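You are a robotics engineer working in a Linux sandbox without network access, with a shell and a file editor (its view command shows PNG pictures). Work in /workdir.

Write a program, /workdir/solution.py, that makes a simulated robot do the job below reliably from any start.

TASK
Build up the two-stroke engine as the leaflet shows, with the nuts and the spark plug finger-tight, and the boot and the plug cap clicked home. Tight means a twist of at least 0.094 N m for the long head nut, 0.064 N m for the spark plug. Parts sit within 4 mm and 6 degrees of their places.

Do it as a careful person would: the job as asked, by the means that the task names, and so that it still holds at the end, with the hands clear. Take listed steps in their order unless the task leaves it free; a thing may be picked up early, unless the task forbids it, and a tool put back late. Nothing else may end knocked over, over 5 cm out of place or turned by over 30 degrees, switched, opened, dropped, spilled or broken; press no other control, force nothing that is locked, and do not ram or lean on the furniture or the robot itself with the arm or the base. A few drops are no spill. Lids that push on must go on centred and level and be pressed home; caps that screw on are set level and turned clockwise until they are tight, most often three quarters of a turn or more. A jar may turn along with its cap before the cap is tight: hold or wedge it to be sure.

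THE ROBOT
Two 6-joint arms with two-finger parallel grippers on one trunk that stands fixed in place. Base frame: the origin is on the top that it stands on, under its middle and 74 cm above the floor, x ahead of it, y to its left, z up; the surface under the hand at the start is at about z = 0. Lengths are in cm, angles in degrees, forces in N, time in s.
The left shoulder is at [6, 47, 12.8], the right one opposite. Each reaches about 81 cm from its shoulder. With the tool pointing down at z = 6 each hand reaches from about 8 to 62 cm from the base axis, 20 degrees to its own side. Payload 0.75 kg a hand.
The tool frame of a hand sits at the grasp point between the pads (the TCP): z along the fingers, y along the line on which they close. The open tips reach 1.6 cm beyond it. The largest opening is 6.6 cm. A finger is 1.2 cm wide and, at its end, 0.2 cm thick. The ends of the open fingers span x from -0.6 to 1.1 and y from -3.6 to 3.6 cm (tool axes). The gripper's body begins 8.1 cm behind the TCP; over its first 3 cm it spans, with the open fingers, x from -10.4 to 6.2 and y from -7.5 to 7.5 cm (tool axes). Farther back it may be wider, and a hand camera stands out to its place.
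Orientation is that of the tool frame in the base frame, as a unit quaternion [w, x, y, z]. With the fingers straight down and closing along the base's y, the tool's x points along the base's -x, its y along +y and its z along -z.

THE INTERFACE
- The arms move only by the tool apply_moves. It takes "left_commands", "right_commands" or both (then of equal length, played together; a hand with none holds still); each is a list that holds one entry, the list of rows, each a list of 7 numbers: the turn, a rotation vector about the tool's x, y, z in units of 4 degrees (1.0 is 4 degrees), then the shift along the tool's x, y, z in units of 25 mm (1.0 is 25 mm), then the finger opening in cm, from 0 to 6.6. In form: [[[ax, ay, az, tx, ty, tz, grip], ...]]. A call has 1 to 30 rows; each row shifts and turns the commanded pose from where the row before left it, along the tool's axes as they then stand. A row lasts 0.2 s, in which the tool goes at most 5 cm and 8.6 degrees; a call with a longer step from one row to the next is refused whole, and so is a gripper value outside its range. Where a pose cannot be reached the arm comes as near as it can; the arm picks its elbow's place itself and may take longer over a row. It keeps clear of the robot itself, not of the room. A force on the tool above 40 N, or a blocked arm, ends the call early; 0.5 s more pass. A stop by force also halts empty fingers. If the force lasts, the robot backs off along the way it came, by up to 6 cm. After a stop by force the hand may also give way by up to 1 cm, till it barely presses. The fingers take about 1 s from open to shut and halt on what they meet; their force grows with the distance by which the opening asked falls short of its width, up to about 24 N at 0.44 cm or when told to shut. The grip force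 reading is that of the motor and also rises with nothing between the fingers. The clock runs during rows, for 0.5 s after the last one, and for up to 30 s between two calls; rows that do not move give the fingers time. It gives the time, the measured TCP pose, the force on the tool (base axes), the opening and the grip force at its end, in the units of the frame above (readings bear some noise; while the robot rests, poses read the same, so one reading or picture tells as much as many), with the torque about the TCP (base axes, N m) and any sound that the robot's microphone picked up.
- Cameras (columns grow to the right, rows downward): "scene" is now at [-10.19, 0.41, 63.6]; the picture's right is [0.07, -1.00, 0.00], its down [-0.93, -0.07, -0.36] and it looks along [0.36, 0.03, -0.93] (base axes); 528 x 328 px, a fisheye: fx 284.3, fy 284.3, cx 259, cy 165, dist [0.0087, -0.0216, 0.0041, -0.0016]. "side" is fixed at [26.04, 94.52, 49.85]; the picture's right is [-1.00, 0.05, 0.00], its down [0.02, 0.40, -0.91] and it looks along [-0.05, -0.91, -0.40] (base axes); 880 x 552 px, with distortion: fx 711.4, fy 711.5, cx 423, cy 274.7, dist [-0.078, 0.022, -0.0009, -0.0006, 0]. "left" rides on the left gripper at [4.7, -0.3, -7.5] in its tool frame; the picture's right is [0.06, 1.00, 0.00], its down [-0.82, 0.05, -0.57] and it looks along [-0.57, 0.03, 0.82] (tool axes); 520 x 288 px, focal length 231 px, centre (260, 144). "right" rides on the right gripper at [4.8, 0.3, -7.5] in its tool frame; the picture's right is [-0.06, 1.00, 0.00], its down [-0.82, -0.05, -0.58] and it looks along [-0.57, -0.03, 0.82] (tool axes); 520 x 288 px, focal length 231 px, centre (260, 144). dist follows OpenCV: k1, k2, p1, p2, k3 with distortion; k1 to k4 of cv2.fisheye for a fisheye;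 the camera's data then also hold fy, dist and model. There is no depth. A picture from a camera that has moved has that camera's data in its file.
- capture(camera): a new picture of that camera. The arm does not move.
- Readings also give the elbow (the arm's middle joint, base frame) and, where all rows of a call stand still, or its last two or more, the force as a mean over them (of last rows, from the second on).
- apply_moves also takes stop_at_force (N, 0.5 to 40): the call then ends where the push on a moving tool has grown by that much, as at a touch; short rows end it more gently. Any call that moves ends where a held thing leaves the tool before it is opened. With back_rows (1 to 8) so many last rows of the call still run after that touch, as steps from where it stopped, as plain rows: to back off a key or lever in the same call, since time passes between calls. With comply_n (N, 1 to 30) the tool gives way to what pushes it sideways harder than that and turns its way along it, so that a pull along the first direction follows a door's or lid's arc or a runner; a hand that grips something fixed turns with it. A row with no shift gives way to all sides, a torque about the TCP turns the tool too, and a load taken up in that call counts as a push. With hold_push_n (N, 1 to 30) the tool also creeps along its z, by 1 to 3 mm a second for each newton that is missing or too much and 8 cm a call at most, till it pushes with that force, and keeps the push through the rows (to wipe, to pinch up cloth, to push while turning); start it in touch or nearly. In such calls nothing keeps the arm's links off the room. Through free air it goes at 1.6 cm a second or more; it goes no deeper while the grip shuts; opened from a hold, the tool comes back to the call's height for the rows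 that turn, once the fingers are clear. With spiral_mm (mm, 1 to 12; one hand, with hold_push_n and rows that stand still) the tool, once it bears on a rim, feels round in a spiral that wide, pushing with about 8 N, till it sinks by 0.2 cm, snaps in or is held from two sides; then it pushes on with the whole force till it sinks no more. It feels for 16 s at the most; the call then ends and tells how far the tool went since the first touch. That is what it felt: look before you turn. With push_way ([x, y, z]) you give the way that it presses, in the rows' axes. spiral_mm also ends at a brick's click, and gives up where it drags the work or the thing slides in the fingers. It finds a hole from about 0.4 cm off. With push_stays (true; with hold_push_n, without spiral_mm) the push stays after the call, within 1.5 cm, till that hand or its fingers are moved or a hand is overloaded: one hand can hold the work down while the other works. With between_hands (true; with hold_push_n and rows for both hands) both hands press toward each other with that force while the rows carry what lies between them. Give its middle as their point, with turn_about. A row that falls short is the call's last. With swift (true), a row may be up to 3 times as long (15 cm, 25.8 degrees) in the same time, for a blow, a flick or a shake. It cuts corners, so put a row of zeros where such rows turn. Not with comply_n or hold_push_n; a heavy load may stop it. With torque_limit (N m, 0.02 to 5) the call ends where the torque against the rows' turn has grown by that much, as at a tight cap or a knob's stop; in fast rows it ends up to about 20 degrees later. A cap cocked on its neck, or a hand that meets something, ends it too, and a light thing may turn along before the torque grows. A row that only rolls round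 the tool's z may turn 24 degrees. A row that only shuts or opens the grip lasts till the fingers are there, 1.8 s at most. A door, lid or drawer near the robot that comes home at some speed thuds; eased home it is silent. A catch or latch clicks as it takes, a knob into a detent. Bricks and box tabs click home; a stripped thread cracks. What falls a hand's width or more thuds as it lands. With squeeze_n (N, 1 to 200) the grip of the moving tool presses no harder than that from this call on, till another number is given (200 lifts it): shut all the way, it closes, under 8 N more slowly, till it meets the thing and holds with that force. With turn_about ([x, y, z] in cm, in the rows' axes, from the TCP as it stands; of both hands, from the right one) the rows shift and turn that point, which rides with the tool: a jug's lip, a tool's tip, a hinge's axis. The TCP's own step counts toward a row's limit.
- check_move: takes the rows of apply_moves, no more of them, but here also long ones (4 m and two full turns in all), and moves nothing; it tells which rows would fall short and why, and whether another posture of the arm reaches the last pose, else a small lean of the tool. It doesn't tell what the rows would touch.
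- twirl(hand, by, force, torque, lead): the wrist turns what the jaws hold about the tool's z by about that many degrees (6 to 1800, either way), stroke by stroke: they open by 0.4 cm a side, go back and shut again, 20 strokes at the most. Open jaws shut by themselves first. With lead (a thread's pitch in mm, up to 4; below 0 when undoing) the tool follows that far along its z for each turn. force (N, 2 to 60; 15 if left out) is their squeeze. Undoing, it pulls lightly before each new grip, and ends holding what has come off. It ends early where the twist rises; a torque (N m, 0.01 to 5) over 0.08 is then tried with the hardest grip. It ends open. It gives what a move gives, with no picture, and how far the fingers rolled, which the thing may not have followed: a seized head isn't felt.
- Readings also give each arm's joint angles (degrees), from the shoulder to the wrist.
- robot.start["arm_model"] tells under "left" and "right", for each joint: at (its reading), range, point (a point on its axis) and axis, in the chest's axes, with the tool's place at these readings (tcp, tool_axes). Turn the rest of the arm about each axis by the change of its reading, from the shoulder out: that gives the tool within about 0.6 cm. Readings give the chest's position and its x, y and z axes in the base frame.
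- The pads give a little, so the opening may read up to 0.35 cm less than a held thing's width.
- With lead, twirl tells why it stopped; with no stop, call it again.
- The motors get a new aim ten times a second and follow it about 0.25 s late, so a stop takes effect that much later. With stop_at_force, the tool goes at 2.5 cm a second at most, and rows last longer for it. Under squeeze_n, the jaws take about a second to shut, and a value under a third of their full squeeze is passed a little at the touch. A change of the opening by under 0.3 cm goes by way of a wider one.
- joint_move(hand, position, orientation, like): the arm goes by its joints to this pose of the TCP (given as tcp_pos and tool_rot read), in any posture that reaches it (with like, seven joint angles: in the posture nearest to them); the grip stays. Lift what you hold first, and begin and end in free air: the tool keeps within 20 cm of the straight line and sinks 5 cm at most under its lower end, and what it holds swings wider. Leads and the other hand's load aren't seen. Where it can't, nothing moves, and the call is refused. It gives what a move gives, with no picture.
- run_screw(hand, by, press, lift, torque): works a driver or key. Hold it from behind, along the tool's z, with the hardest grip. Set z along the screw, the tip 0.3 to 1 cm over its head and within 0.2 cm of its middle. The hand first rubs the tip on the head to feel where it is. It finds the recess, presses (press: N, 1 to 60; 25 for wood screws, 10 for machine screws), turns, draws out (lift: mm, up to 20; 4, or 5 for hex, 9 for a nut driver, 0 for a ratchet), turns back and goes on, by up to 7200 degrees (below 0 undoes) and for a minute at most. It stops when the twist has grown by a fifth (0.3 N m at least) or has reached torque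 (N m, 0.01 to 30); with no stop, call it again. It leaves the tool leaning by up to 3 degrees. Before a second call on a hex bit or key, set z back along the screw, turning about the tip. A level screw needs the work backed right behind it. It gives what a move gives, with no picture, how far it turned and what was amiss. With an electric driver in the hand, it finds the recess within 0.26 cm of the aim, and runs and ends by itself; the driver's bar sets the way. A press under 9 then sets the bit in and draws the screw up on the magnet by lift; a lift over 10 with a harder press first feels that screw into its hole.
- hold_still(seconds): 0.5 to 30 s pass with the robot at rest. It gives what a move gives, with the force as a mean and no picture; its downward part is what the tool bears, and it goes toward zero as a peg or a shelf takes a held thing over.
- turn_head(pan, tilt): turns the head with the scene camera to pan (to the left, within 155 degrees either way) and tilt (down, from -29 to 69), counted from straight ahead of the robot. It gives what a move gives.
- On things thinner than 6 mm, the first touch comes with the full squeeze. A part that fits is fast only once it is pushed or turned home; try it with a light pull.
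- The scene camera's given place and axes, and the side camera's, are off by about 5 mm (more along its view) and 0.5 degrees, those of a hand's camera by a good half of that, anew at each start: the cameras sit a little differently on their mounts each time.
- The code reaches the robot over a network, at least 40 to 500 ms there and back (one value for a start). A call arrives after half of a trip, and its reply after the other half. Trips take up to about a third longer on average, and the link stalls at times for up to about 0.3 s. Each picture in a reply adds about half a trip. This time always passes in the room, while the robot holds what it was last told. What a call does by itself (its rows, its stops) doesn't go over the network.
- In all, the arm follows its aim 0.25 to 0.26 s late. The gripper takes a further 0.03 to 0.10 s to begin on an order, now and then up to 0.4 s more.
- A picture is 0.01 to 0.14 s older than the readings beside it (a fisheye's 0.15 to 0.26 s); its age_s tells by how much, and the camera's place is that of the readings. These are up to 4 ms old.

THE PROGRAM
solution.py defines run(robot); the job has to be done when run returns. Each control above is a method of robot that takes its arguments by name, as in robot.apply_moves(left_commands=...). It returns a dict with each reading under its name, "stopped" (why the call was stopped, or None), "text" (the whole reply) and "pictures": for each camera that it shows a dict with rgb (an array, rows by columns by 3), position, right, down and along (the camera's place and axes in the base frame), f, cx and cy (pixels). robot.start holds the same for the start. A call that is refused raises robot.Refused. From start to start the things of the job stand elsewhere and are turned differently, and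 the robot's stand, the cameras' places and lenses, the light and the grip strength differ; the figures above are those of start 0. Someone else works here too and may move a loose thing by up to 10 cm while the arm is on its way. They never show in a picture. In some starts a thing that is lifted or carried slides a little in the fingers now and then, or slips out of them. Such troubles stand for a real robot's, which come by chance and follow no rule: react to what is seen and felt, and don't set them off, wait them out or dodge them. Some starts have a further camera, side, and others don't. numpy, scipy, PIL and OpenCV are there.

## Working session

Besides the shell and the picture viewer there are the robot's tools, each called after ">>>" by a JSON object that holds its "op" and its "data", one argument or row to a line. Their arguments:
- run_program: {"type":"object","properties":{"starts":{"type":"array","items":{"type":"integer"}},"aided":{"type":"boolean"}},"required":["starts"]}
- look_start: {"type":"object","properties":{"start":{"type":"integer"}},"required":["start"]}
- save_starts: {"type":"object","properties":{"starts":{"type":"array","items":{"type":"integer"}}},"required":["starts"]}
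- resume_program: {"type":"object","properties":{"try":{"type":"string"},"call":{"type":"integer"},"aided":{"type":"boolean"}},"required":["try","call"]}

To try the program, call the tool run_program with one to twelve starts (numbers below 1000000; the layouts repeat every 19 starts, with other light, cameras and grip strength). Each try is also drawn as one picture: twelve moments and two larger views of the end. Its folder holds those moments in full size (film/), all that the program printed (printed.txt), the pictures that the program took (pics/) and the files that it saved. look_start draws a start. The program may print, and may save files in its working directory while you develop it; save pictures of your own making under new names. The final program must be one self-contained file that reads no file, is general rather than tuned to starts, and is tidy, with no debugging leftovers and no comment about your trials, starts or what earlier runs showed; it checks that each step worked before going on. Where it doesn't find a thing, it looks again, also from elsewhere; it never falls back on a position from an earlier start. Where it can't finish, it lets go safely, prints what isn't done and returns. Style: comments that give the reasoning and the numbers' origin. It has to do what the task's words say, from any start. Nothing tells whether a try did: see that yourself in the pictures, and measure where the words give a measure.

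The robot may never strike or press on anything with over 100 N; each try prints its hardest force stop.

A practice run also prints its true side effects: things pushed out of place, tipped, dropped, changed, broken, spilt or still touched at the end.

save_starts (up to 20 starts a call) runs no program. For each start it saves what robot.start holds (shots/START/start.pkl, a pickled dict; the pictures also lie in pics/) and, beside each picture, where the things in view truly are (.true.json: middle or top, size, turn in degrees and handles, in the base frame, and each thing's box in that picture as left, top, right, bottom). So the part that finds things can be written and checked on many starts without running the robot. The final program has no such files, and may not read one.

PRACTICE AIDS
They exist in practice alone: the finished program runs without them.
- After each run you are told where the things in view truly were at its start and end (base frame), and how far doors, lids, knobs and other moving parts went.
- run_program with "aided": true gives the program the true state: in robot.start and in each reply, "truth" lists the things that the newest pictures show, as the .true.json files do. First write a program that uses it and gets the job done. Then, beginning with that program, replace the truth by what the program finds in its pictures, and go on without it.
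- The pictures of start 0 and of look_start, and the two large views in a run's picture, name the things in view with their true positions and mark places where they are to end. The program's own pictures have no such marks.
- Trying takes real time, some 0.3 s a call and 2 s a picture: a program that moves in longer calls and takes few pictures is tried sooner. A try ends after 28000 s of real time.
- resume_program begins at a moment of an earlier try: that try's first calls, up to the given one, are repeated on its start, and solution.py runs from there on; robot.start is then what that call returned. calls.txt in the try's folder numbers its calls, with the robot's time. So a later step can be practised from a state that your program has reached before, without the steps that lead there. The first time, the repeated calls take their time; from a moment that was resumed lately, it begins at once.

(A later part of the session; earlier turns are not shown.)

```bash
cd /workdir; cut -c1-220 runs/016_start70/log.txt | grep -v "^\[.*\]  *turn\|lower\|  aim" | head -150
```

```text
[46 117s] seed barrel [47.77 12.9 4.05] tilt 2 5 fill 0.70 score 0.36 False
[46 117s] seed head [ 40.45 -40.45 1.39] tilt 0 4 fill 0.96 score 0.42 False
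[46 117s] seed reed block [24.42 23.34 3.3 ] tilt 1 5 fill 0.96 score 0.63 False
[46 117s] seed plug cap [24.17 -4.55 3.65] tilt 1 5 fill 0.57 score 0.70 False
[46 117s] seed boot [13.8 18.43 1.6 ] tilt 1 5 fill 1.00 score 0.73 False
[46 117s] seed spark plug [ 54.86 -22.86 0.77] tilt 95 5 fill 0.98 score 0.16 False
[46 117s] seed nut [ 5.92 -18.78 1.12] tilt 1 5 fill 1.00 score 0.32 False
[46 117s] seed nut [20.61 -9.34 0.42] tilt 93 5 fill 1.00 score 0.40 False
[46 117s] seed nut [ 20.82 -12.62 1.1 ] tilt 1 5 fill 1.00 score 0.37 False
[46 117s] seed nut [49.81 6.8 2.34] tilt 4 5 fill 0.68 score 0.14 False
[46 117s] seed nut [ 44.53 -22.08 2. ] tilt 1 5 fill 0.61 score 0.26 False
[59 171s] seed spark plug [ 54.85 -22.91 0.78] tilt 95 5 fill 0.96 score 0.30 True
[59 171s] seed nut [20.57 -9.23 0.58] tilt 91 5 fill 1.00 score 0.47 True
[59 171s] seed nut [ 44.54 -22.08 2.04] tilt 1 5 fill 1.00 score 0.44 True
[59 171s] checkpoint stock
[59 171s] stock bench [35.48 6.46 1.68] 0
[59 171s] stock crankcase [34.47 6.46 11.53] 0
[59 171s] stock leaflet [62.97 6.53 13.41] 0
[59 171s] stock green gasket [28.48 36.5 1.98] 0
[59 171s] stock copper gasket [40. 36.5 1.94] 0
[59 171s] stock washer [ 26.8 -11.06 1.94] 0
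[59 171s] stock washer [ 26.83 -16.06 1.94] 0
[59 171s] stock washer [ 26.86 -21.06 1.94] 0
[59 171s] stock washer [ 26.97 -26.07 1.94] 0
[59 171s] stock barrel [47.65 12.99 4.08] 4
[59 171s] stock head [ 40.45 -40.45 1.39] 0
[59 171s] stock reed block [24.42 23.34 3.29] 1
[59 171s] stock plug cap [24.2 -4.59 3.63] 1
[59 171s] stock boot [13.8 18.43 1.6 ] 1
[59 171s] stock nut [ 20.85 -12.67 1.18] 2
[59 171s] stock nut [ 5.92 -18.78 1.12] 1
[59 171s] stock spark plug [ 54.85 -22.91 0.78] 95
[59 171s] stock nut [20.57 -9.23 0.58] 91
[59 171s] stock nut [ 44.54 -22.08 2.04] 1
[59 171s] ===== reed block (0, 0) real 340 ('MB', 242, 246)
[59 171s] plan reed block left [0.9] lean 25 final True [6.6 5.64] 
[62 190s] make_out reed block 0.75 [24.42 23.31 3.27] [([24.5, 23.4, 3.3], 21.0, 0)]
[64 194s]  jumped reed block 0.73 0.78 [-0.17 -0.12 0.11 1.61 -0.63 -0.13]
[64 194s] make_out reed block 0.78 [24.39 23.46 3.14] [([24.5, 23.4, 3.3], 21.0, 0)]
[67 200s] width 4.3 25.1 of 4.34 [-0.08 0.02 -0.01 0.13 -0.33 -0.03]
[69 204s] in hand 0.78 [24.5 23.39 8.26] 2.2 [([24.6, 23.4, 8.3], 21.0, 0)] w 4.3
[69 204s] plan reed block left [1.26] lean 24 final True [0. 5.6] 
[72 214s]  jumped reed block 0.78 0.84 [ 0.05 0.04 0.29 -2.16 1.01 -0.09]
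[72 214s] in hand 0.84 [34.58 14.79 12.37] 2.1 [([34.6, 14.8, 12.8], -90.0, 2)] w 4.3
[74 217s] in hand 0.84 [34.51 14.85 11.4 ] 0.3 [([34.5, 14.9, 11.9], -90.0, 1)] w 4.3
[74 217s] aim 0 [ 0.02 0.01 0.02 0.23 0.28 -0.17]
[80 228s] make_out reed block 0.82 [34.49 14.82 8.59] [([34.4, 14.9, 8.7], -90.0, 0)]
[80 228s] seated [-0.02 -0.05 0.02] 0.2 [([34.4, 14.9, 8.7], -90.0, 0)]
[80 228s] checkpoint 0
[80 228s] ===== boot (0, 0) real 405 ('MB', 219, 246)
[80 228s] plan boot left [0.8] lean 25 final True [5.6 4.5] 
[82 233s] make_out boot 0.85 [13.77 18.48 1.63] [([13.8, 18.5, 1.6], 34.0, 0)]
[84 237s] make_out boot 0.92 [13.77 18.48 1.63] [([13.8, 18.5, 1.6], 34.0, 0)]
[87 243s] width 3.12 24.8 of 3.2 [ 0.02 0.04 -0.09 -0.03 -0.03 0.19]
[89 246s] in hand 0.91 [13.71 18.51 6.67] 0.5 [([13.8, 18.5, 6.5], 34.0, 0)] w 3.12
[89 246s] plan boot left [0.48] lean 26 final True [0. 4.42] 
[92 256s] in hand 0.84 [34.64 14.79 14.31] 0.6 [([34.6, 14.8, 14.3], 31.0, 1)] w 3.12
[94 260s] in hand 0.84 [34.42 14.87 13.15] 0.2 [([34.4, 14.9, 13.1], 30.0, 0)] w 3.12
[95 262s] aim 0 [ 0.04 -0.03 0.06 -0.24 -0.01 -0.52]
[98 267s]  heard: snap
[98 267s] press 4 [ 0. 0. -0.05 -0.04 -0.16 0.03] True
[102 273s] make_out boot 0.83 [34.49 14.8 11.65] [([34.5, 14.8, 11.5], 30.0, 0)]
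[102 273s] seated [-0. -0.03 -0.01] 0.1 [([34.5, 14.8, 11.5], 30.0, 0)]
[102 273s] checkpoint 1
[102 273s] ===== green gasket (0, 0) real 460 ('MB', 219, 246)
[102 273s] plan green gasket left [2.59] lean 35 final True [6.6 6.6] 
[104 280s] make_out green gasket 0.92 [28.46 36.53 2.01] [([28.5, 36.5, 2.0], -90.0, 0)]
[106 283s] make_out green gasket 0.92 [28.46 36.52 2.01] [([28.5, 36.5, 2.0], -90.0, 0)]
[110 291s] width 5.69 24.8 of 5.8 [-0.04 -0.02 -0.03 -0.15 0.22 0.11]
[112 294s] in hand 0.79 [28.49 36.54 7.01] 0.3 [([28.5, 36.5, 7.0], -90.0, 0)] w 5.69
[112 294s] plan green gasket left [0.55] lean 35 final True [0. 6.6] 
[115 304s] in hand 0.79 [34.56 6.51 23.57] 0.5 [([34.5, 6.6, 23.5], -90.0, 1)] w 5.69
[117 307s] in hand 0.78 [34.63 6.5 22.62] 0.4 [([34.6, 6.6, 22.5], -89.0, 0)] w 5.69
[118 310s] aim 0 [-0.01 -0.04 0.04 -0.07 -0.14 0.19]
[129 331s] make_out green gasket 0.61 [34.46 6.56 11.38] [([34.4, 6.6, 11.4], -90.0, 0)]
[129 331s] seated [-0.07 0.08 -0.02] 0.1 [([34.4, 6.6, 11.4], -90.0, 0)]
[129 331s] checkpoint 2
[129 331s] ===== barrel (0, 0) real 526 ('MB', 219, 246)
[129 331s] plan barrel left [ inf 8.07] lean 10 final False [6.6 6.6] (array([38. , 26.8 , 0.88]), 0)
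[131 342s] make_out barrel 0.88 [47.54 13.11 4.13] [([48.1, 11.7, 4.2], -68.0, 0)]
[133 346s] make_out barrel 0.83 [47.54 13.1 4.15] [([48.1, 11.7, 4.2], -68.0, 0)]
[137 354s] width 5.75 25.2 of 5.8 [ 0.05 -0.07 -0.09 -0.4 -0.34 0.13]
[139 358s] in hand 0.76 [47.42 13.16 8.52] 0.6 [([47.9, 11.8, 8.5], -68.0, 1)] w 5.75
[139 358s] plan barrel left [ inf 7.69] lean 10 final False [0. 6.6] (array([40. , 26.8 , 0.88]), 0)
[142 370s] in hand 0.73 [40.05 26.14 8.46] 0.1 [([40.0, 27.7, 8.4], 90.0, 0)] w 5.75
[149 384s] set down 0.82 [40.04 26.03 4.42] 4.3 [([40.0, 27.6, 4.5], 90.0, 4)]
[149 384s] plan barrel left [0.81] lean 25 final True [6.6 6.6] 
[151 390s] make_out barrel 0.89 [40.05 26. 4.43] [([40.0, 27.6, 4.5], 90.0, 4)]
[153 394s] make_out barrel 0.88 [40.05 26. 4.44] 
[157 402s] width 5.76 25.9 of 5.8 [-0.05 0.01 -0.1 -0.38 0.2 0.02]
[159 405s] in hand 0.82 [40.19 25.87 9.27] 3.4 w 5.76
[159 405s] plan barrel left [0.49] lean 24 final True [0. 6.6] 
[162 416s] in hand 0.81 [34.54 5.52 26.8 ] 0.3 w 5.76
[164 419s] in hand 0.81 [34.56 5.57 25.88] 0.1 w 5.76
[167 425s] aim 0 [-0.05 -0.03 -0.05 -0.2 -0.13 -0.06]
[184 458s] aim 1 [ 0.06 -0.08 0.07 -0.11 -0.78 -0.05]
[188 463s] in hand 0.79 [34.47 5.64 16.14] 0.8 w 5.76
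[189 466s] aim 2 [ 0.02 0.05 0.08 0.84 -0.22 -0.02]
[198 481s] aim 3 [ 0.09 -0.14 -0.03 -0.22 -1.36 0.27]
[206 493s] make_out barrel 0.86 [34.49 5.7 14.79] 
[206 493s] seated [-0.03 0.02 -0.06] 0.6 
[206 493s] checkpoint 3
[206 493s] ===== copper gasket (0, 0) real 810 ('MB', 219, 246)
[206 493s] plan copper gasket left [2.41] lean 25 final True [6.6 6.6] 
[208 500s] make_out copper gasket 0.96 [40. 36.51 1.95] [([40.0, 36.5, 2.0], -90.0, 0)]
[210 503s] make_out copper gasket 0.95 [40.02 36.5 1.98] [([40.0, 36.5, 2.0], -90.0, 0)]
[213 510s] width 5.7 25.3 of 5.8 [ 0. -0.04 0.02 -0.1 -0.02 0.17]
[215 513s] in hand 0.91 [40.16 36.49 7.03] 0.4 [([40.1, 36.5, 7.0], -90.0, 0)] w 5.7
[215 513s] plan copper gasket left [0.44] lean 25 final True [0. 6.6] 
[218 523s] in hand 0.83 [34.45 6.45 23.75] 0.1 [([34.4, 6.5, 23.7], -90.0, 0)] w 5.7
[220 526s] in hand 0.83 [34.47 6.46 22.77] 0.1 [([34.4, 6.5, 22.7], -90.0, 0)] w 5.7
[225 536s] aim 0 [ 0.01 0.06 -0.08 0.24 0.11 0.04]
[232 547s] make_out copper gasket 0.8 [34.48 6.47 18.27] [([34.4, 6.6, 18.1], -90.0, 0)]
[232 547s] seated [-0.04 0.07 0.06] 0.3 [([34.4, 6.6, 18.1], -90.0, 0)]
[232 547s] checkpoint 4
[232 547s] ===== head (0, 0) real 894 ('MB', 219, 246)
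[232 547s] plan head right [5.02] lean 35 final True [6.6 6.6] 
[235 559s] make_out head 0.09 [ 40.45 -40.45 1.39] 
[237 564s] make_out head 0.05 [ 40.45 -40.45 1.39] 
[239 568s] make_out head 0.1 [ 40.45 -40.45 1.39] 
[239 568s] MISHAP Trouble('it is not where it was') ['build_in', 'fetch', 'approach']
[249 588s] seed head [ 41.76 -45.6 1.42] tilt 0 4 fill 0.98 score 0.52 False
[249 588s] plan head right [4.82] lean 35 final True [6.6 6.6] 
[251 595s] make_out head 0.77 [ 41.75 -45.62 1.43] [([41.7, -45.5, 1.4], 87.0, 0)]
[253 599s] make_out head 0.76 [ 41.76 -45.62 1.42] [([41.7, -45.5, 1.4], 87.0, 0)]
[256 605s] width 5.78 24.9 of 5.75 [-0. -0.04 -0.04 -0.34 0.07 -0.02]
[258 609s] in hand 0.75 [ 41.64 -45.78 6.35] 0.4 [([41.6, -45.6, 6.3], 86.0, 1)] w 5.78
[258 609s] plan head right [1.49] lean 35 final True [0. 6.6] 
[261 620s] in hand 0.74 [34.37 6.32 25.53] 0.8 [([34.4, 6.4, 25.5], -90.0, 1)] w 5.78
[263 623s] in hand 0.74 [34.37 6.41 23.77] 0.5 [([34.4, 6.4, 23.8], -90.0, 1)] w 5.78
[269 634s] aim 0 [ 0.12 0.13 -0.37 0.95 -0.4 -0.46]
[277 647s] make_out head 0.75 [34.6 6.49 19.66] [([34.6, 6.6, 19.6], -90.0, 0)]
[277 647s] seated [ 0.12 0.1 -0.04] 0.3 [([34.6, 6.6, 19.6], -90.0, 0)]
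[277 647s] checkpoint 5
[277 647s] ===== washer (2.1, 2.5) real 1043 ('MB', 220, 246)
[277 647s] plan washer left [3.65] lean 20 final True [2.69 2.79] 
[281 669s] make_out washer 0.9 [ 26.99 -11.1 1.94] [([27.0, -11.0, 2.0], -90.0, 0)]
[283 673s] make_out washer 0.91 [ 27. -11.1 1.93] [([27.0, -11.0, 2.0], -90.0, 0)]
[289 684s] width 1.38 24.9 of 1.49 [ 0.01 0.08 -0.05 0.43 0.28 0.24]
[291 688s] in hand 0.82 [ 27.01 -10.98 6.54] 0.5 [([27.0, -10.9, 6.5], -90.0, 2)] w 1.38
[291 688s] plan washer left [0.76] lean 21 final True [0. 2.68] 
[294 699s] in hand 0.87 [36.59 8.69 23.82] 0.1 [([36.6, 8.8, 23.8], -166.0, 1)] w 1.38
[296 702s] in hand 0.91 [36.67 8.89 22.77] 0.7 [([36.7, 9.0, 22.8], -166.0, 1)] w 1.38
[302 713s] aim 0 [ 0.04 0.03 -0.01 0.46 -0.32 -0.7 ]
[308 722s] make_out washer 0.8 [36.57 8.95 21.27] [([36.6, 9.1, 21.1], -170.0, 0)]
[308 722s] seated [-0.02 0.08 0.03] 0.0 [([36.6, 9.1, 21.1], -170.0, 0)]
[308 722s] checkpoint 6
[308 722s] ===== washer (-2.1, -2.5) real 1134 ('MB', 210, 246)
[308 722s] plan washer right [4.08] lean 25 final True [3.89 2.79] 
[311 739s] make_out washer 0.89 [ 27.02 -16.13 1.99] [([27.0, -16.0, 2.0], -90.0, 0)]
```

View /workdir/runs/016_start70/film.png

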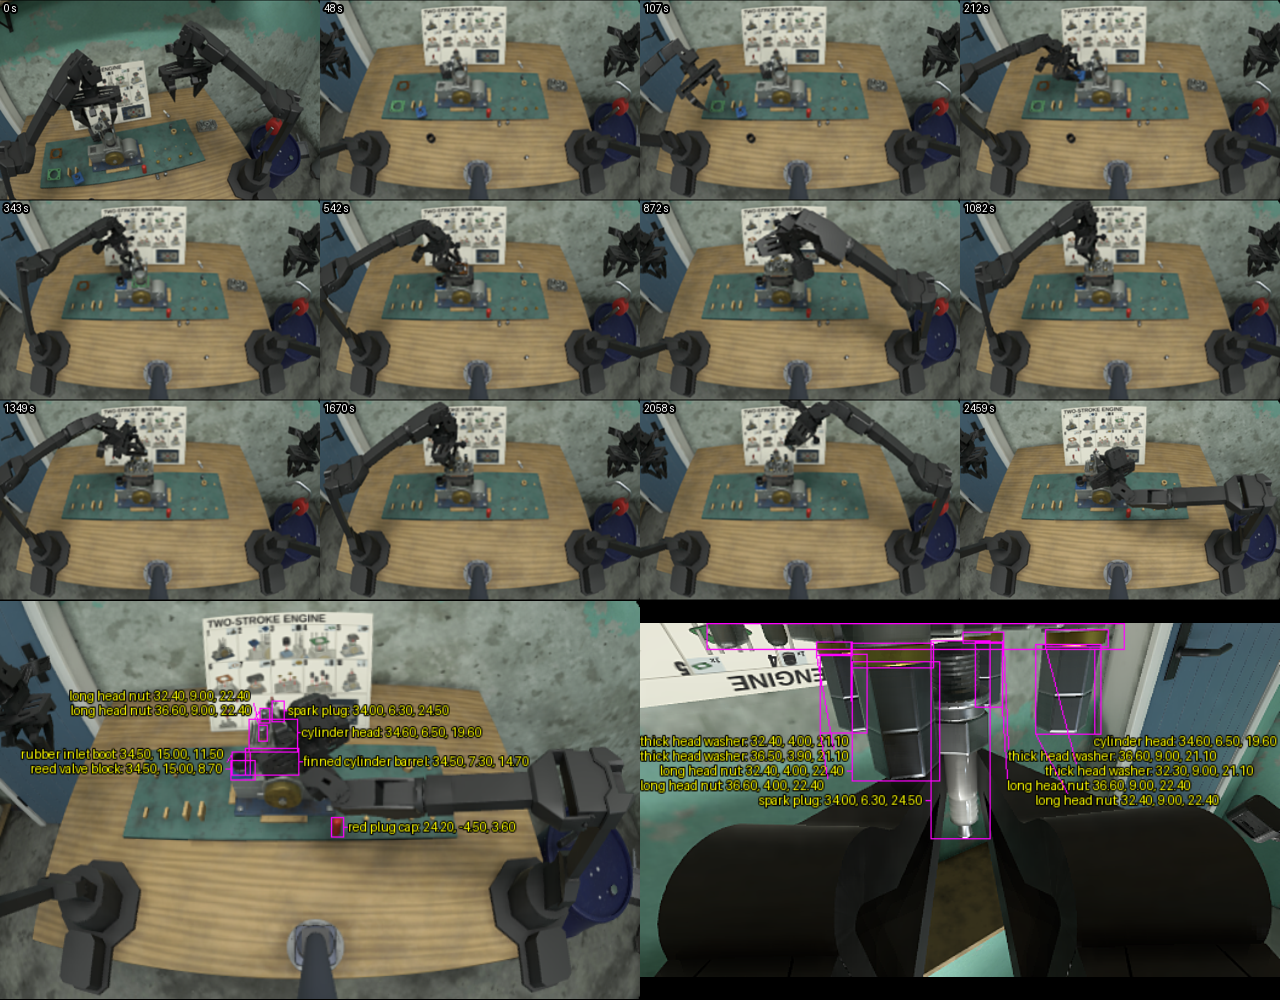

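```bash
cd /workdir; cut -c1-200 runs/016_start70/log.txt | grep -v "^\[.*\]  *turn" | awk '/===== spark plug/{f=1} f' | head -130
```

```text
[631 1769s] ===== spark plug (0, 0) real 3571 ('MB', 214, 246)
[631 1769s] plan spark plug right [23.87 inf] lean -90 final True [3.48 1.88] 
[635 1786s]  jumped spark plug 0.35 0.42 [-0.26 0.02 -0.02 2.75 -1.75 -4.69]
[635 1786s] make_out spark plug 0.42 [ 54.77 -23.  0.62] [([54.7, -22.8, 0.8], -80.0, 95)]
[637 1789s] make_out spark plug 0.42 [ 54.76 -23.02 0.65] [([54.7, -22.8, 0.8], -80.0, 95)]
[645 1804s] width 0.96 25.2 of 1.08 [ 0.35 -0.93 0.11 -0.88 0.49 -0.76]
[647 1807s] in hand 0.38 [ 54.44 -22.26 4.47] 97.4 [([54.4, -22.1, 4.6], -81.0, 96)] w 0.95
[647 1807s] plan spark plug right [28.39 inf] lean -90 final True [0. 2.25] 
[650 1820s]  jumped spark plug 0.44 0.5 [ 0.09 -0.1 0.59 -3.17 -1.96 0.12]
[650 1820s] in hand 0.5 [34.87 7.01 26.51] 4.3 [([34.6, 6.9, 26.1], -18.0, 2)] w 0.95
[652 1824s] in hand 0.45 [34.5 6.5 24.74] 0.5 [([34.2, 6.3, 24.4], -16.0, 1)] w 0.95
[658 1835s] aim 0 [-0.05 0.04 0.09 0.07 0.13 -0.66]
[659 1837s] set on [-0.03 0.01 1.52 1.16 -0.92 -0.6 ]
[661 1838s] in hand 0.44 [34.47 6.37 24.73] 0.2 [([34.1, 6.2, 24.3], -15.0, 2)] w 0.95
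[667 1849s] aim 1 [ 0.07 -0.06 0.06 0.17 0.14 -1.97]
[668 1851s] set on [ 0.08 0.15 1.54 0.66 -0.23 -1.72]
[670 1852s] in hand 0.44 [34.56 6.53 24.73] 0.2 [([34.2, 6.3, 24.3], -14.0, 1)] w 0.95
[675 1862s] aim 2 [ 0.03 -0.02 0.08 0.15 0.12 -0.75]
[676 1864s] set on [-0.07 -0.15 1.56 0.52 0.26 -0.53]
[678 1865s] in hand 0.42 [34.43 6.24 24.72] 0.4 [([34.1, 6.0, 24.3], -14.0, 1)] w 0.95
[684 1877s] aim 3 [-0.08 0.05 0.09 0.13 -0.46 -1.04]
[685 1878s] set on [ 0.16 0.21 1.56 0.4 -0.33 -2.11]
[687 1880s] in hand 0.45 [34.71 6.66 24.71] 0.3 [([34.3, 6.4, 24.3], -13.0, 2)] w 0.95
[689 1884s] aim 4 [ 0.02 -0.01 0.07 -0.03 0.11 -0.48]
[690 1886s] set on [-0.06 0.04 1.54 1.15 -1.05 -0.18]
[692 1888s] in hand 0.44 [34.35 6.33 24.74] 0.2 [([34.0, 6.1, 24.3], -13.0, 2)] w 0.95
[695 1894s] aim 5 [-0. 0.02 0.09 0.3 -0.15 -1.15]
[696 1896s] set on [ 0.22 0.04 1.57 0.07 -0.89 -1.87]
[698 1897s] in hand 0.45 [34.71 6.4 24.72] 0.3 [([34.3, 6.1, 24.3], -14.0, 2)] w 0.95
[701 1903s] aim 6 [ 0.01 -0.01 0.07 -0.01 -0.18 -0.96]
[702 1905s] set on [-0.11 0.12 1.53 0.29 -0.32 -0.43]
[704 1906s] in hand 0.49 [34.39 6.51 24.76] 0.3 [([34.0, 6.2, 24.4], -12.0, 2)] w 0.95
[710 1918s] aim 7 [-0.11 0.11 0.12 0.56 -0.35 -0.57]
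[711 1919s] set on [-0.02 0.08 1.57 0.39 -0.56 -1.82]
[713 1921s] in hand 0.49 [34.52 6.47 24.74] 0.4 [([34.1, 6.2, 24.3], -14.0, 2)] w 0.95
[713 1921s] MISHAP Trouble('its thread does not catch') ['build_in', 'run', 'start_thread']
[715 1926s] plan spark plug right [28.13 inf] lean -88 final True [0. 2.25] 
[717 1929s] in hand 0.54 [34.35 6.54 25.36] 0.3 [([34.0, 6.3, 25.0], -13.0, 2)] w 0.95
[719 1932s] in hand 0.48 [34.5 6.39 24.82] 0.4 [([34.1, 6.1, 24.4], -14.0, 2)] w 0.95
[725 1943s] aim 0 [-0.04 0.03 0.13 -0.16 -0.33 -0.2 ]
[726 1944s] set on [-0.05 0.01 1.6 1.43 -0.87 -0.5 ]
[728 1946s] in hand 0.47 [34.46 6.36 24.74] 0.3 [([34.1, 6.1, 24.3], -14.0, 2)] w 0.95
[734 1957s] aim 1 [-0.02 0.05 0.13 0.42 0.01 -0.87]
[735 1959s] set on [ 0.09 0.14 1.6 0.65 -0.25 -1.1 ]
[737 1960s] in hand 0.49 [34.61 6.54 24.75] 0.5 [([34.2, 6.2, 24.3], -13.0, 2)] w 0.95
[742 1970s] aim 2 [ 0.02 0.01 0.12 0.26 0.38 -0.23]
[743 1972s] set on [-0.07 -0.06 1.6 1.43 -0.85 -0.04]
[745 1974s] in hand 0.48 [34.48 6.2 24.75] 0.4 [([34.1, 5.9, 24.3], -14.0, 2)] w 0.95
[751 1985s] aim 3 [-0.02 0.06 0.11 0.42 -0.01 -0.67]
[752 1987s] set on [ 0.22 0.25 1.58 0.22 -0.41 -1.06]
[754 1988s] in hand 0.46 [34.73 6.66 24.75] 0.4 [([34.3, 6.4, 24.3], -14.0, 2)] w 0.95
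[756 1993s] aim 4 [-0.01 0.03 0.11 -0.06 0.09 -0.48]
[757 1994s] set on [-0.09 0.11 1.6 1.31 -0.92 -0.01]
[759 1996s] in hand 0.47 [34.39 6.39 24.75] 0.4 [([34.0, 6.1, 24.3], -13.0, 2)] w 0.95
[765 2007s] aim 5 [-0.1 0.01 0.12 -0.02 0.13 -1.76]
[766 2009s] set on [ 0.17 0.06 1.63 1.15 -1.01 -2.6 ]
[768 2010s] in hand 0.46 [34.62 6.48 24.74] 0.3 [([34.2, 6.2, 24.3], -14.0, 2)] w 0.95
[774 2022s] aim 6 [-0.13 0.04 0.12 -0.01 -0.46 -1.96]
[775 2023s] set on [-0.24 0.15 1.59 0.25 -0.24 -1.75]
[777 2025s] in hand 0.52 [34.26 6.49 24.77] 0.2 [([33.8, 6.2, 24.3], -13.0, 2)] w 0.95
[783 2036s] aim 7 [-0.13 0.07 0.15 0.14 -0.47 -1.89]
[784 2038s] set on [-0.03 0.02 1.61 0.47 -0.42 -3.39]
[786 2040s] in hand 0.48 [34.45 6.35 24.77] 0.3 [([34.0, 6.0, 24.3], -14.0, 2)] w 0.95
[786 2040s] MISHAP Trouble('its thread does not catch') ['build_in', 'run', 'start_thread']
[788 2044s] MISHAP Trouble('no grip can be found') ['build_in', 'fetch', 'plan_move']
[790 2049s] plan spark plug right [28.22 inf] lean -88 final True [0. 2.25] 
[793 2064s] in hand 0.53 [34.51 6.28 25.22] 0.3 [([34.9, 6.0, 24.7], 76.0, 3)] w 0.95
[795 2067s] in hand 0.5 [34.46 6.28 24.83] 1.3 [([34.9, 6.0, 24.3], 77.0, 2)] w 0.95
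[801 2078s] aim 0 [-0.13 0.03 0.2 -0.45 -0.32 -0.25]
[802 2080s] set on [-0.1 0.04 1.65 0.46 -0.93 -0.51]
[804 2081s] in hand 0.47 [34.41 6.39 24.82] 0.5 [([34.9, 6.1, 24.3], 77.0, 2)] w 0.95
[810 2092s] aim 1 [-0.03 0.05 0.17 -0.27 -0.44 -0.19]
[811 2094s] set on [-0.13 0.16 1.64 0.83 -0.78 -0.39]
[813 2095s] in hand 0.5 [34.34 6.5 24.81] 0.7 [([34.8, 6.2, 24.3], 77.0, 3)] w 0.95
[819 2106s] aim 2 [-0.24 0.16 0.17 -0.25 0.43 -1.68]
[820 2108s] set on [-0.12 0.02 1.68 1.69 0.11 -1.95]
[822 2110s] in hand 0.51 [34.42 6.33 24.8 ] 0.3 [([35.0, 6.0, 24.3], 78.0, 3)] w 0.95
[828 2121s] aim 3 [ 0.13 -0.03 0.2 0.65 0.25 -0.13]
[829 2123s] set on [-0. 0.2 1.74 2.98 0.94 -1.14]
[831 2125s] in hand 0.48 [34.57 6.57 24.8 ] 1.7 [([35.0, 6.2, 24.3], 77.0, 3)] w 0.95
[837 2136s] aim 4 [ 0.03 0.09 0.16 -0.03 -0.36 -2.05]
[838 2137s] set on [-0.06 0.03 1.62 1.14 -0.7 -2.03]
[840 2139s] in hand 0.52 [34.4 6.41 24.81] 0.5 [([34.9, 6.0, 24.3], 79.0, 2)] w 0.95
[846 2150s] aim 5 [-0.07 0.08 0.16 -0.35 -0.88 -0.52]
[847 2152s] set on [-0.03 0.09 1.6 0.07 -1.18 -1.08]
[849 2153s] in hand 0.55 [34.54 6.44 24.8 ] 0.3 [([35.0, 6.1, 24.3], 78.0, 2)] w 0.95
[855 2164s] aim 6 [ 0.01 0.06 0.17 -0.34 -0.53 -2.95]
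[856 2166s] set on [ 0.02 0.14 1.61 0.76 -0.96 -2.3 ]
[858 2168s] in hand 0.48 [34.58 6.48 24.79] 1.1 [([35.0, 6.1, 24.3], 80.0, 3)] w 0.95
[864 2179s] aim 7 [ 0.1 0.02 0.16 -0.06 -0.13 0.32]
[865 2181s] set on [-0.16 0.01 1.64 1.91 0.4 -0.91]
[867 2183s] in hand 0.56 [34.32 6.36 24.76] 0.4 [([34.7, 6.0, 24.3], 79.0, 3)] w 0.95
[867 2183s] MISHAP Trouble('its thread does not catch') ['build_in', 'run', 'start_thread']
[869 2188s] MISHAP Trouble('no grip can be found') ['build_in', 'fetch', 'plan_move']
[871 2192s] plan spark plug right [29.25 inf] lean -89 final True [0. 1.75] 
[874 2207s]  jumped spark plug 0.39 0.49 [ 0.17 -0.05 0.11 0.11 1.24 3.41]
[874 2207s] in hand 0.49 [34.8 6.75 25.73] 2.7 [([34.3, 6.4, 25.3], -10.0, 3)] w 0.95
[876 2210s] in hand 0.47 [34.4 6.41 24.83] 0.6 [([33.9, 6.1, 24.4], -13.0, 2)] w 0.95
[882 2221s] aim 0 [-0.03 0.02 0.19 0.46 -0.07 -1.07]
[883 2223s] set on [-0.02 0.04 1.65 0.68 -0.01 -1.22]
[885 2224s] in hand 0.46 [34.61 6.49 24.83] 0.5 [([34.1, 6.1, 24.4], -13.0, 2)] w 0.95
[891 2236s] aim 1 [-0.01 0.01 0.18 -0.47 0.4 -0.64]
[892 2237s] set on [ 0.14 0.17 1.76 1.41 -0.92 -0.68]
[894 2239s] in hand 0.45 [34.64 6.44 24.82] 0.7 [([34.1, 6.1, 24.3], -14.0, 2)] w 0.95
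[900 2251s] aim 2 [ 0.01 0.04 0.21 -0.26 0.25 0.43]
[901 2252s] set on [-0.09 -0.01 1.71 1.32 -0.81 0.65]
[903 2254s] in hand 0.45 [34.42 6.25 24.81] 0.8 [([33.9, 5.9, 24.3], -13.0, 2)] w 0.93
[909 2265s] aim 3 [-0.11 0.11 0.2 0.35 -0.31 0.21]
[910 2267s] set on [ 0.13 0.27 1.65 0.39 -0.09 -0.62]
[912 2268s] in hand 0.47 [34.64 6.64 24.8 ] 0.1 [([34.1, 6.3, 24.3], -14.0, 2)] w 0.93
[918 2279s] aim 4 [-0. 0.03 0.21 -0.25 0.38 -0.38]
[919 2281s] set on [-0.06 0.07 1.74 1.19 -1.15 0.01]
[921 2283s] in hand 0.46 [34.45 6.38 24.81] 0.7 [([33.9, 6.1, 24.3], -13.0, 1)] w 0.93
[927 2294s] aim 5 [-0.05 0. 0.23 -0.09 -0.57 -1.29]
[928 2296s] set on [ 0.16 0.01 1.7 0.57 0.14 -2.38]
[930 2297s] in hand 0.5 [34.56 6.41 24.8 ] 1.1 [([34.1, 6.1, 24.3], -14.0, 2)] w 0.93
[936 2308s] aim 6 [ 0.01 -0.01 0.18 -0.03 0.42 0.88]
[937 2310s] set on [-0.09 0.11 1.7 0.96 -1.07 1.76]
[939 2312s] in hand 0.49 [34.48 6.49 24.79] 0.4 [([34.0, 6.2, 24.3], -13.0, 2)] w 0.94
[945 2323s] aim 7 [-0.05 0.05 0.2 0.11 -0.15 -0.46]
[946 2325s] set on [ 0.09 0.02 1.75 1.11 -1.3 -1.5 ]
[948 2326s] in hand 0.5 [34.53 6.35 24.78] 0.7 [([34.1, 6.1, 24.3], -15.0, 2)] w 0.94
[948 2326s] MISHAP Trouble('its thread does not catch') ['build_in', 'run', 'start_thread']
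[950 2332s] MISHAP Trouble('no grip can be found') ['build_in', 'fetch', 'plan_move']
[952 2336s] plan spark plug right [29.5 inf] lean -88 final True [0. 2.24] 
[954 2338s] in hand 0.49 [34.53 6.28 25.01] 0.8 [([34.0, 6.0, 24.6], -15.0, 3)] w 0.94
[956 2341s] in hand 0.5 [34.48 6.37 24.79] 0.3 [([34.0, 6.1, 24.3], -15.0, 2)] w 0.94
[962 2352s] aim 0 [-0.04 0.03 0.18 -0.19 0.1 0.06]
[963 2353s] set on [ 0.04 0.09 1.74 1.06 -1.27 -0.04]
[965 2355s] in hand 0.49 [34.53 6.45 24.78] 0.6 [([34.1, 6.2, 24.3], -15.0, 2)] w 0.94
```

```bash
cd /workdir; cut -c1-200 runs/016_start73/log.txt | grep -v "stock" | head -110
```

```text
[48 133s] seed barrel [31.28 19.45 4.23] tilt 0 5 fill 1.00 score 0.52 False
[48 133s] seed head [ 4.81 -15.73 1.39] tilt 0 5 fill 1.00 score 0.52 False
[48 133s] seed reed block [42.77 3.59 1.99] tilt 69 5 fill 0.18 score 0.37 False
[48 133s] seed plug cap [ 13.2 -32.  3.73] tilt 1 5 fill 0.43 score 0.65 False
[48 133s] seed boot [41.73 26.61 1.54] tilt 91 5 fill 0.97 score 0.57 False
[48 133s] seed spark plug [ 33.54 -40.83 3.32] tilt 0 5 fill 0.61 score 0.25 False
[48 133s] seed nut [ 18.74 -45.01 1.18] tilt 1 5 fill 1.00 score 0.31 False
[48 133s] seed nut [ 34.46 -26.33 2.02] tilt 1 5 fill 0.92 score 0.28 False
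[48 133s] seed nut [ 27.46 -28.92 2.03] tilt 1 5 fill 0.67 score 0.30 False
[48 133s] seed nut [20.32 15.49 2.03] tilt 1 5 fill 0.51 score 0.29 False
[68 216s] seed reed block [42.72 3.56 1.98] tilt 70 5 fill 0.19 score 0.35 True
[68 216s] seed boot [41.78 26.65 1.48] tilt 90 5 fill 1.00 score 0.65 True
[68 216s] seed spark plug [ 33.57 -40.83 3.35] tilt 0 5 fill 0.45 score 0.35 True
[68 216s] seed nut [ 27.43 -28.91 2.06] tilt 0 5 fill 0.95 score 0.44 True
[68 216s] seed nut [20.29 15.46 2.05] tilt 0 5 fill 0.61 score 0.32 True
[68 216s] ===== reed block (0, 0) real 394 ('MB', 238, 256)
[68 216s] plan reed block left [8.7] lean 70 final True [6.6 5.64] 
[70 234s] make_out reed block 0.63 [42.71 3.59 1.99] [([42.4, 3.8, 2.1], 90.0, 72)]
[72 238s] make_out reed block 0.66 [42.72 3.59 2.04] [([42.4, 3.8, 2.1], 90.0, 72)]
[80 255s] width 4.51 21.1 of 4.34 [ 0.06 -0.03 0.14 0.03 -0.06 -0.05]
[82 258s] in hand 0.53 [42.7 3.67 6.35] 72.4 [([42.4, 4.0, 6.4], 91.0, 72)] w 4.51
[82 258s] plan reed block left [8.9] lean 71 final True [0. 5.81] 
[85 274s]  jumped reed block 0.55 0.67 [-0.06 -0.03 0.45 0.96 -1.48 0.42]
[85 274s] in hand 0.67 [24.74 9.45 12.13] 1.7 [([24.4, 9.9, 12.3], 0.0, 3)] w 4.5
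[87 277s]  jumped reed block 0.67 0.74 [ 0.13 -0.36 -0.16 5.97 2.1 -0.02]
[87 277s] in hand 0.74 [24.77 9.62 11.98] 6.1 [([24.5, 10.0, 11.8], -1.0, 1)] w 4.5
[90 284s] aim 0 [ 0.02 0.04 -0.11 0.14 -0.43 0.27]
[91 286s] lower 2.0 0 [ 0.05 -0.09 2.57 -0.21 -0.03 0.41]
[92 287s] lower 2.0 2.0 [ 0.12 -0.16 2.53 -0.16 -0.37 -0.02]
[93 289s] aim 1 [ 0.01 0.03 0.09 0.09 0.03 -0.01]
[94 291s] lower 2.0 0 [ 0.04 -0.17 2.54 -0.25 0.45 -0.02]
[95 293s] lower 2.0 2.5 [ 0.05 -0.2 2.53 -0.78 -0.32 -0.06]
[97 294s] in hand 0.65 [24.82 9.69 11.41] 0.5 [([24.5, 10.1, 11.3], 0.0, 6)] w 4.5
[98 298s] aim 2 [ 0.04 0. 0.09 0.15 -0.06 -0.09]
[99 300s] lower 2.0 0 [ 0.02 -0.23 2.48 -0.18 0.52 -0.1 ]
[100 302s] lower 2.0 3.0 [ 0.03 -0.26 2.46 -0.68 -0.07 0.12]
[101 304s] aim 3 [-0.07 -0.05 -0.11 0.25 0.22 0.31]
[102 305s] lower 1.97 0 [ 0.09 -0.17 2.46 0.01 -0.09 -0.21]
[103 307s] lower 1.97 3.5 [ 0.09 -0.25 2.41 0.29 0.29 -0.55]
[105 309s] in hand 0.64 [24.78 9.7 11.27] 1.6 [([24.5, 10.1, 11.1], 0.0, 8)] w 4.5
[107 314s] aim 4 [ 0.03 0.02 0.04 -0.15 0.15 0.15]
[108 316s] lower 1.91 0 [-0.13 -0.2 2.49 -0.66 -0.01 0. ]
[109 318s] lower 1.91 4.0 [-0.12 -0.28 2.41 -0.06 0.08 0.08]
[111 322s] aim 5 [ 0.03 0.03 -0.03 0.13 -0.2 0.14]
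[112 324s] lower 1.92 0 [ 0.04 -0.15 2.43 -0.18 0.22 -0.97]
[113 325s] lower 1.92 4.5 [ 0.06 -0.28 2.35 0.09 -0.31 -1.29]
[115 327s]  jumped reed block 0.59 0.66 [-0.01 0.16 -0.21 -4.01 -0.54 -0.19]
[115 327s] in hand 0.66 [24.82 9.75 11.24] 4.2 [([24.6, 10.2, 11.1], -1.0, 10)] w 4.5
[117 332s] aim 6 [-0.02 0. -0.05 0.13 0.1 -0.09]
[118 334s] lower 1.85 0 [-0.01 -0.02 2.59 -0.73 0. 0.57]
[119 336s] lower 1.85 5.0 [ 0.01 -0.1 2.53 -0.13 -0.18 0.24]
[122 341s] aim 7 [ 0. -0.01 -0.05 -0.11 0.02 -0.09]
[123 343s] lower 2.0 0 [-0.05 -0.33 2.51 -0.46 -0.03 -1. ]
[124 345s] lower 2.0 5.5 [-0.07 -0.4 2.42 0.17 -0.12 -1.21]
[126 347s] in hand 0.64 [25.02 9.5 11.43] 1.9 [([24.8, 10.0, 11.3], -1.0, 9)] w 4.5
[127 350s] aim 8 [-0.01 -0.01 0.12 -0.15 -0.01 0. ]
[128 352s] lower 1.93 0 [ 0.31 -0.13 2.54 -0.89 -0.05 0.88]
[129 354s] lower 1.93 6.0 [ 0.32 -0.23 2.4 0.28 -0.45 0.6 ]
[131 357s] aim 9 [-0.02 -0.01 0.01 -0.07 -0.75 0.26]
[132 359s] lower 1.9 0 [-0.29 -0.11 2.46 -0.65 -0.27 -1.05]
[133 361s] lower 1.9 6.5 [-0.27 -0.16 2.38 -0.19 -0.61 -1.33]
[135 363s]  jumped reed block 0.57 0.65 [-0.02 0.11 -0.2 -3.93 -0.26 -0.38]
[135 363s] in hand 0.65 [24.54 9.97 11.16] 4.2 [([24.2, 10.4, 11.0], -1.0, 11)] w 4.5
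[137 368s] aim 10 [ 0.04 0.04 -0.04 -0.43 -0.28 0.15]
[138 370s] lower 1.89 0 [ 0.17 -0.42 2.48 -1.37 0. 1.2 ]
[139 372s] lower 1.89 7.0 [ 0.18 -0.59 2.23 -0.2 -0.6 0.78]
[143 379s] aim 11 [ 0.01 -0.01 0.07 -0.49 -0.37 0.36]
[144 381s] lower 1.74 0 [ 0.19 0.13 2.41 -1.4 -0.49 -1.04]
[145 383s] lower 1.74 7.5 [ 0.2 -0.02 2.28 -0.16 -1.15 -1.46]
[147 384s]  jumped reed block 0.52 0.67 [ 0.  0.62 -0.75 -16.77 -1.52 -1.29]
[147 384s] in hand 0.67 [24.84 10.32 11.14] 17.1 [([24.6, 10.6, 11.0], -2.0, 17)] w 4.5
[151 393s]  stopped in row 3 (left hand): the force on the tool passed its limit at 47 N (the readings are from after the stop); the commanded pose is now the measured one
[151 393s] MISHAP Trouble('the left arm stopped: stopped in row 3 (left hand): the force on the tool passed its limit at 47 N (the readings are from after the stop); the commanded pose is now the meas
[153 397s] plan reed block left [ inf 9.01] lean 92 final False [0. 6.6] (array([33.6 , 45.07, 0.13]), 50)
[157 420s]  jumped reed block 0.09 0.55 [ -0.01 1.15 -0.36 -10.71 0.7 0.49]
[157 420s] in hand 0.55 [32.81 45.32 5.69] 61.2 [([32.4, 45.5, 5.7], -121.0, 60)] w 4.5
[165 437s] set down 0.46 [31.63 46.35 1.67] 60.4 [([31.6, 46.3, 2.1], -120.0, 72)]
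[165 437s] plan reed block left [2.32] lean 25 final True [6.6 5.64] 
[168 447s]  jumped reed block 0.55 0.6 [-0.12 -0.08 0.24 3.41 0.38 0.05]
[168 447s] make_out reed block 0.6 [31.8 46.1 1.65] [([31.6, 46.3, 2.1], -120.0, 72)]
[170 451s]  jumped reed block 0.52 0.61 [ 0.09 0.27 0.01 -3.27 1.08 -0.29]
[170 451s] make_out reed block 0.61 [31.86 46.13 1.78] [([31.6, 46.3, 2.1], -120.0, 72)]
[173 458s] width 4.52 21.2 of 4.34 [-0.05 0.05 -0.09 0.51 -0.23 0.65]
[175 462s] in hand 0.56 [31.96 46.11 7.04] 61.0 [([31.7, 46.3, 7.3], -119.0, 72)] w 4.52
[175 462s] plan reed block left [0.99] lean 26 final True [0. 5.82] 
[178 474s]  jumped reed block 0.66 0.75 [ -0.21 0.77 0.52 -10.74 -3.15 -0.04]
[178 474s] in hand 0.75 [24.98 9.96 12.14] 11.0 [([24.6, 10.2, 12.4], -1.0, 11)] w 4.52
[180 479s] in hand 0.79 [24.86 9.69 11.53] 0.4 [([24.5, 10.0, 11.8], 0.0, 1)] w 4.52
[180 479s] aim 0 [ 0.07 0.05 0.08 0.28 -0.35 0.03]
[181 482s] lower 2.0 0 [-0.09 0.02 2.15 0.65 0.92 -0.05]
[182 484s] lower 0.45 0 [ 0.25 -0.69 2.08 -2.07 -0.66 0.32]
[183 487s] lower 0.45 2.0 [ 0.29 -0.69 2.06 -2.21 -0.71 0.41]
[184 489s] aim 1 [-0.03 0.04 0.02 0.11 0.03 -0.22]
[185 491s] lower 1.56 0 [-0.08 -0.16 2.12 -0.09 0.37 -0.27]
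[186 492s] lower 1.56 2.5 [-0.07 -0.15 2.1 0.07 0.49 -0.16]
[188 494s] in hand 0.79 [24.71 9.7 11.05] 0.4 [([24.3, 10.0, 11.3], 0.0, 2)] w 4.5
[191 501s] aim 2 [-0.05 -0. 0.03 -0.02 0.04 -0.29]
[192 503s] lower 1.6 0 [ 0.08 -0.18 2.14 -0. 0.39 0.46]
[193 505s] lower 1.6 3.0 [ 0.1 -0.18 2.13 0.27 0.14 0.36]
[195 508s] aim 3 [-0. 0.03 -0.05 0.36 -0.12 0.14]
[196 510s] lower 1.62 0 [ 0.07 -0.07 2.15 0.1 0.24 -0.2 ]
[197 512s] lower 1.62 3.5 [ 0.09 -0.08 2.14 0.24 0.09 -0.57]
[199 514s] in hand 0.79 [24.92 9.76 10.96] 0.8 [([24.5, 10.1, 11.2], 0.0, 2)] w 4.5
[200 517s] aim 4 [-0.03 -0.01 0.07 0.46 0.81 -0.29]
[201 519s] lower 1.64 0 [-0.01 -0.25 2.12 -0.9 0.09 0.51]
[202 521s] lower 1.64 4.0 [ 0.01 -0.13 2.09 -0.15 -0.17 0.43]
[204 524s] aim 5 [ 0. -0.01 0.08 -0.6 -0.43 0.2 ]
[205 526s] lower 1.59 0 [ 0.1 -0.16 2.09 -0.49 0.01 -0.48]
[206 528s] lower 1.59 4.5 [ 0.12 -0.17 2.06 -0.19 -0.2 -0.57]
[208 530s] in hand 0.79 [24.93 9.59 10.84] 0.9 [([24.5, 9.9, 11.1], 0.0, 3)] w 4.5
```

```bash
cd /workdir; cat dev/show.py; cat dev/dv.py; cat dev/x6.py; python dev/show.py 016_start70 647,650,652,793 2 2
```

```text
# show.py run n1,n2,.. [scale cols x0 y0 x1 y1] ; prefix n with r for the raw picture
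exec(open('dev/dv.py').read()); exec(open('dev/harness.py').read())
def view_of(d):
    if isinstance(d,View): return d
    T=d['T']; p=dict(rgb=d['rgb'],f=d['f'][0],fy=d['f'][1],cx=d['centre'][0]+.5,cy=d['centre'][1]+.5,position=T[:3,3],right=T[:3,0],down=T[:3,1],along=T[:3,2])
    if d['fisheye'] is not None: p.update(model='fisheye',dist=d['fisheye'])
    return View(p)
if __name__=='__main__' and len(sys.argv)>2:
    run=sys.argv[1]; sc=float(sys.argv[3]) if len(sys.argv)>3 else 1.3; cols=int(sys.argv[4]) if len(sys.argv)>4 else 3; crop=list(map(int,sys.argv[5:9])) or None
    have=sorted(int(f.split('post')[1][:-4]) for f in glob.glob(f'runs/{run}/dbg/post*')); idx=[]
    for t in sys.argv[2].split(','):
        raw=t[0]=='r'; t=t.lstrip('r'); a,b=(t.split('-')*2)[:2]; idx+=[(n,raw) for n in have if int(a)<=n<=int(b)]
    ims=[]
    for n,raw in idx:
        v=view_of(load(f'runs/{run}/dbg/pre{n}.pkl')[4]); d=load(f'runs/{run}/dbg/post{n}.pkl')
        ims.append(draw(v,[] if raw else d['items'],sc,crop or (0,0,520,288),tag=str(n)))
        if not raw: print(n,{k:round(s,2) for k,s in d['scores'].items() })
    sheet(ims,cols)
import sys,pickle,time,json,glob
for f in sorted(glob.glob('src/[a-z]_*.py')): exec(compile(open(f).read(),f,'exec'))
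np.set_printoptions(suppress=True,linewidth=200,precision=2)
def q2R(q): return Rotation.from_quat([q[1],q[2],q[3],q[0]]).as_matrix()
def draw(view,items,sc=1.8,crop=None,gam=.75,tag=''):
    im=(255*(view.rgb[:,:,::-1]/255.)**gam).astype(np.uint8); x0=y0=0
    if crop: x0,y0,x1,y1=crop; im=im[y0:y1,x0:x1]
    im=cv2.resize(im,None,fx=sc,fy=sc,interpolation=cv2.INTER_CUBIC)
    for j,(sh,T) in enumerate(items):
        o=Outline(view,sh,T,items[:j]+items[j+1:],limit=5000)
        for u,v in ((o.seen(T)[1]-(x0,y0)+.5)*sc-.5)[o.weight>0]:
            u,v=int(round(u)),int(round(v))
            if 0<=u and 0<=v: im[v:v+1,u:u+2]=[(255,0,255),(0,255,255),(255,255,0),(0,0,255)][j%4]
    cv2.putText(im,tag,(5,16),0,.5,(0,255,255),1)
    return im
def sheet(ims,cols,f='dev/v.png'):
    ims=list(ims)
    while len(ims)%cols: ims.append(ims[0]*0)
    cv2.imwrite(f,np.vstack([np.hstack(ims[i:i+cols]) for i in range(0,len(ims),cols)]))
class Par(dict): pass
def truth_of(n):
    T={}
    for f in glob.glob(f'shots/{n}/pics/*.true.json'):
        for t in json.load(open(f))['things']: T[t['name'],tuple(t['centre'])]=t
    return list(T.values())
def engine_of(T):
    for k,d in(('crankcase',(0,0)),('green',(6,-30)),('copper',(-5.5,-30))):
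        for t in T:
            if t['name'].startswith(k): return pose((t['centre'][0]+d[0],t['centre'][1]+d[1],0))
exec(open('dev/show.py').read().split("if __name__")[0])
import re
def truth(d,name,near):
    c=[np.array(t['centre']) for t in d['truth'] if NAMES.get(t['name'])==name]
    return min(c,key=lambda p:length(p-near)) if c else None
for run in sys.argv[1:]:
    have=sorted(int(f.split('post')[1][:-4]) for f in glob.glob(f'runs/{run}/dbg/post*')); prior=None; pre=None
    E=engine_of(truth_of(int(run.split('start')[1])%19))[:3,3]
    rows=[]
    for n in have:
        if n<60: continue
        sc,arm,a,k,v=load(f'runs/{run}/dbg/pre{n}.pkl'); d=load(f'runs/{run}/dbg/post{n}.pkl')
        if arm is None: continue
        p=arm.load
        if p is None:
            prior=None
            w=list((a[0] if a and a[0] else {}))
            if w and not w[0].built_in:
                i=sc.things.index(w[0]); T=sc.bench.T@inv(d['items'][0][1])@d['items'][i][1]; t=truth(d,w[0].name,w[0].middle)
                pre=place(T,w[0].shape.middle)[2]-t[2] if t is not None else None
            continue
        if prior is None: prior=p.value.copy(); cnt=0
        i=sc.things.index(p); C=d['items'][i][1]; K=inv(d['items'][1][1]); m=place(K@C,p.shape.middle)
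        if length(m[:2]-(0,8.4 if p.name in('boot','reed block') else 0))>5 or m[2]<8: continue
        cnt+=1
        if cnt!=2: continue
        t=truth(d,p.name,p.middle)
        if t is None: continue
        ck=[np.array(x['centre']) for x in d['truth'] if x['name'].startswith('crankcase')]
        e=m-(t-E); los=unit(m-K[:3,3]); m0=place(K@inv(arm.mount.value)@prior,p.shape.middle)
        if p.name in('nut','washer','spark plug','plug cap','boot'): print(run,n,p.name[:6],'los',los,'post',e,'%.2f'%(e@los),' prior',m0-(t-E),'%.2f'%((m0-t+E)@los),'pre z %.2f'%pre, ck[0][:2]-E[:2] if ck else '')
647 {'spark plug': 0.38}
650 {'spark plug': 0.5, 'nut': 0.15}
652 {'spark plug': 0.45, 'head': 0.52, 'nut': 0.66, 'washer': 0.62}
793 {'spark plug': 0.53, 'head': 0.43, 'nut': 0.67, 'washer': 0.69}
```

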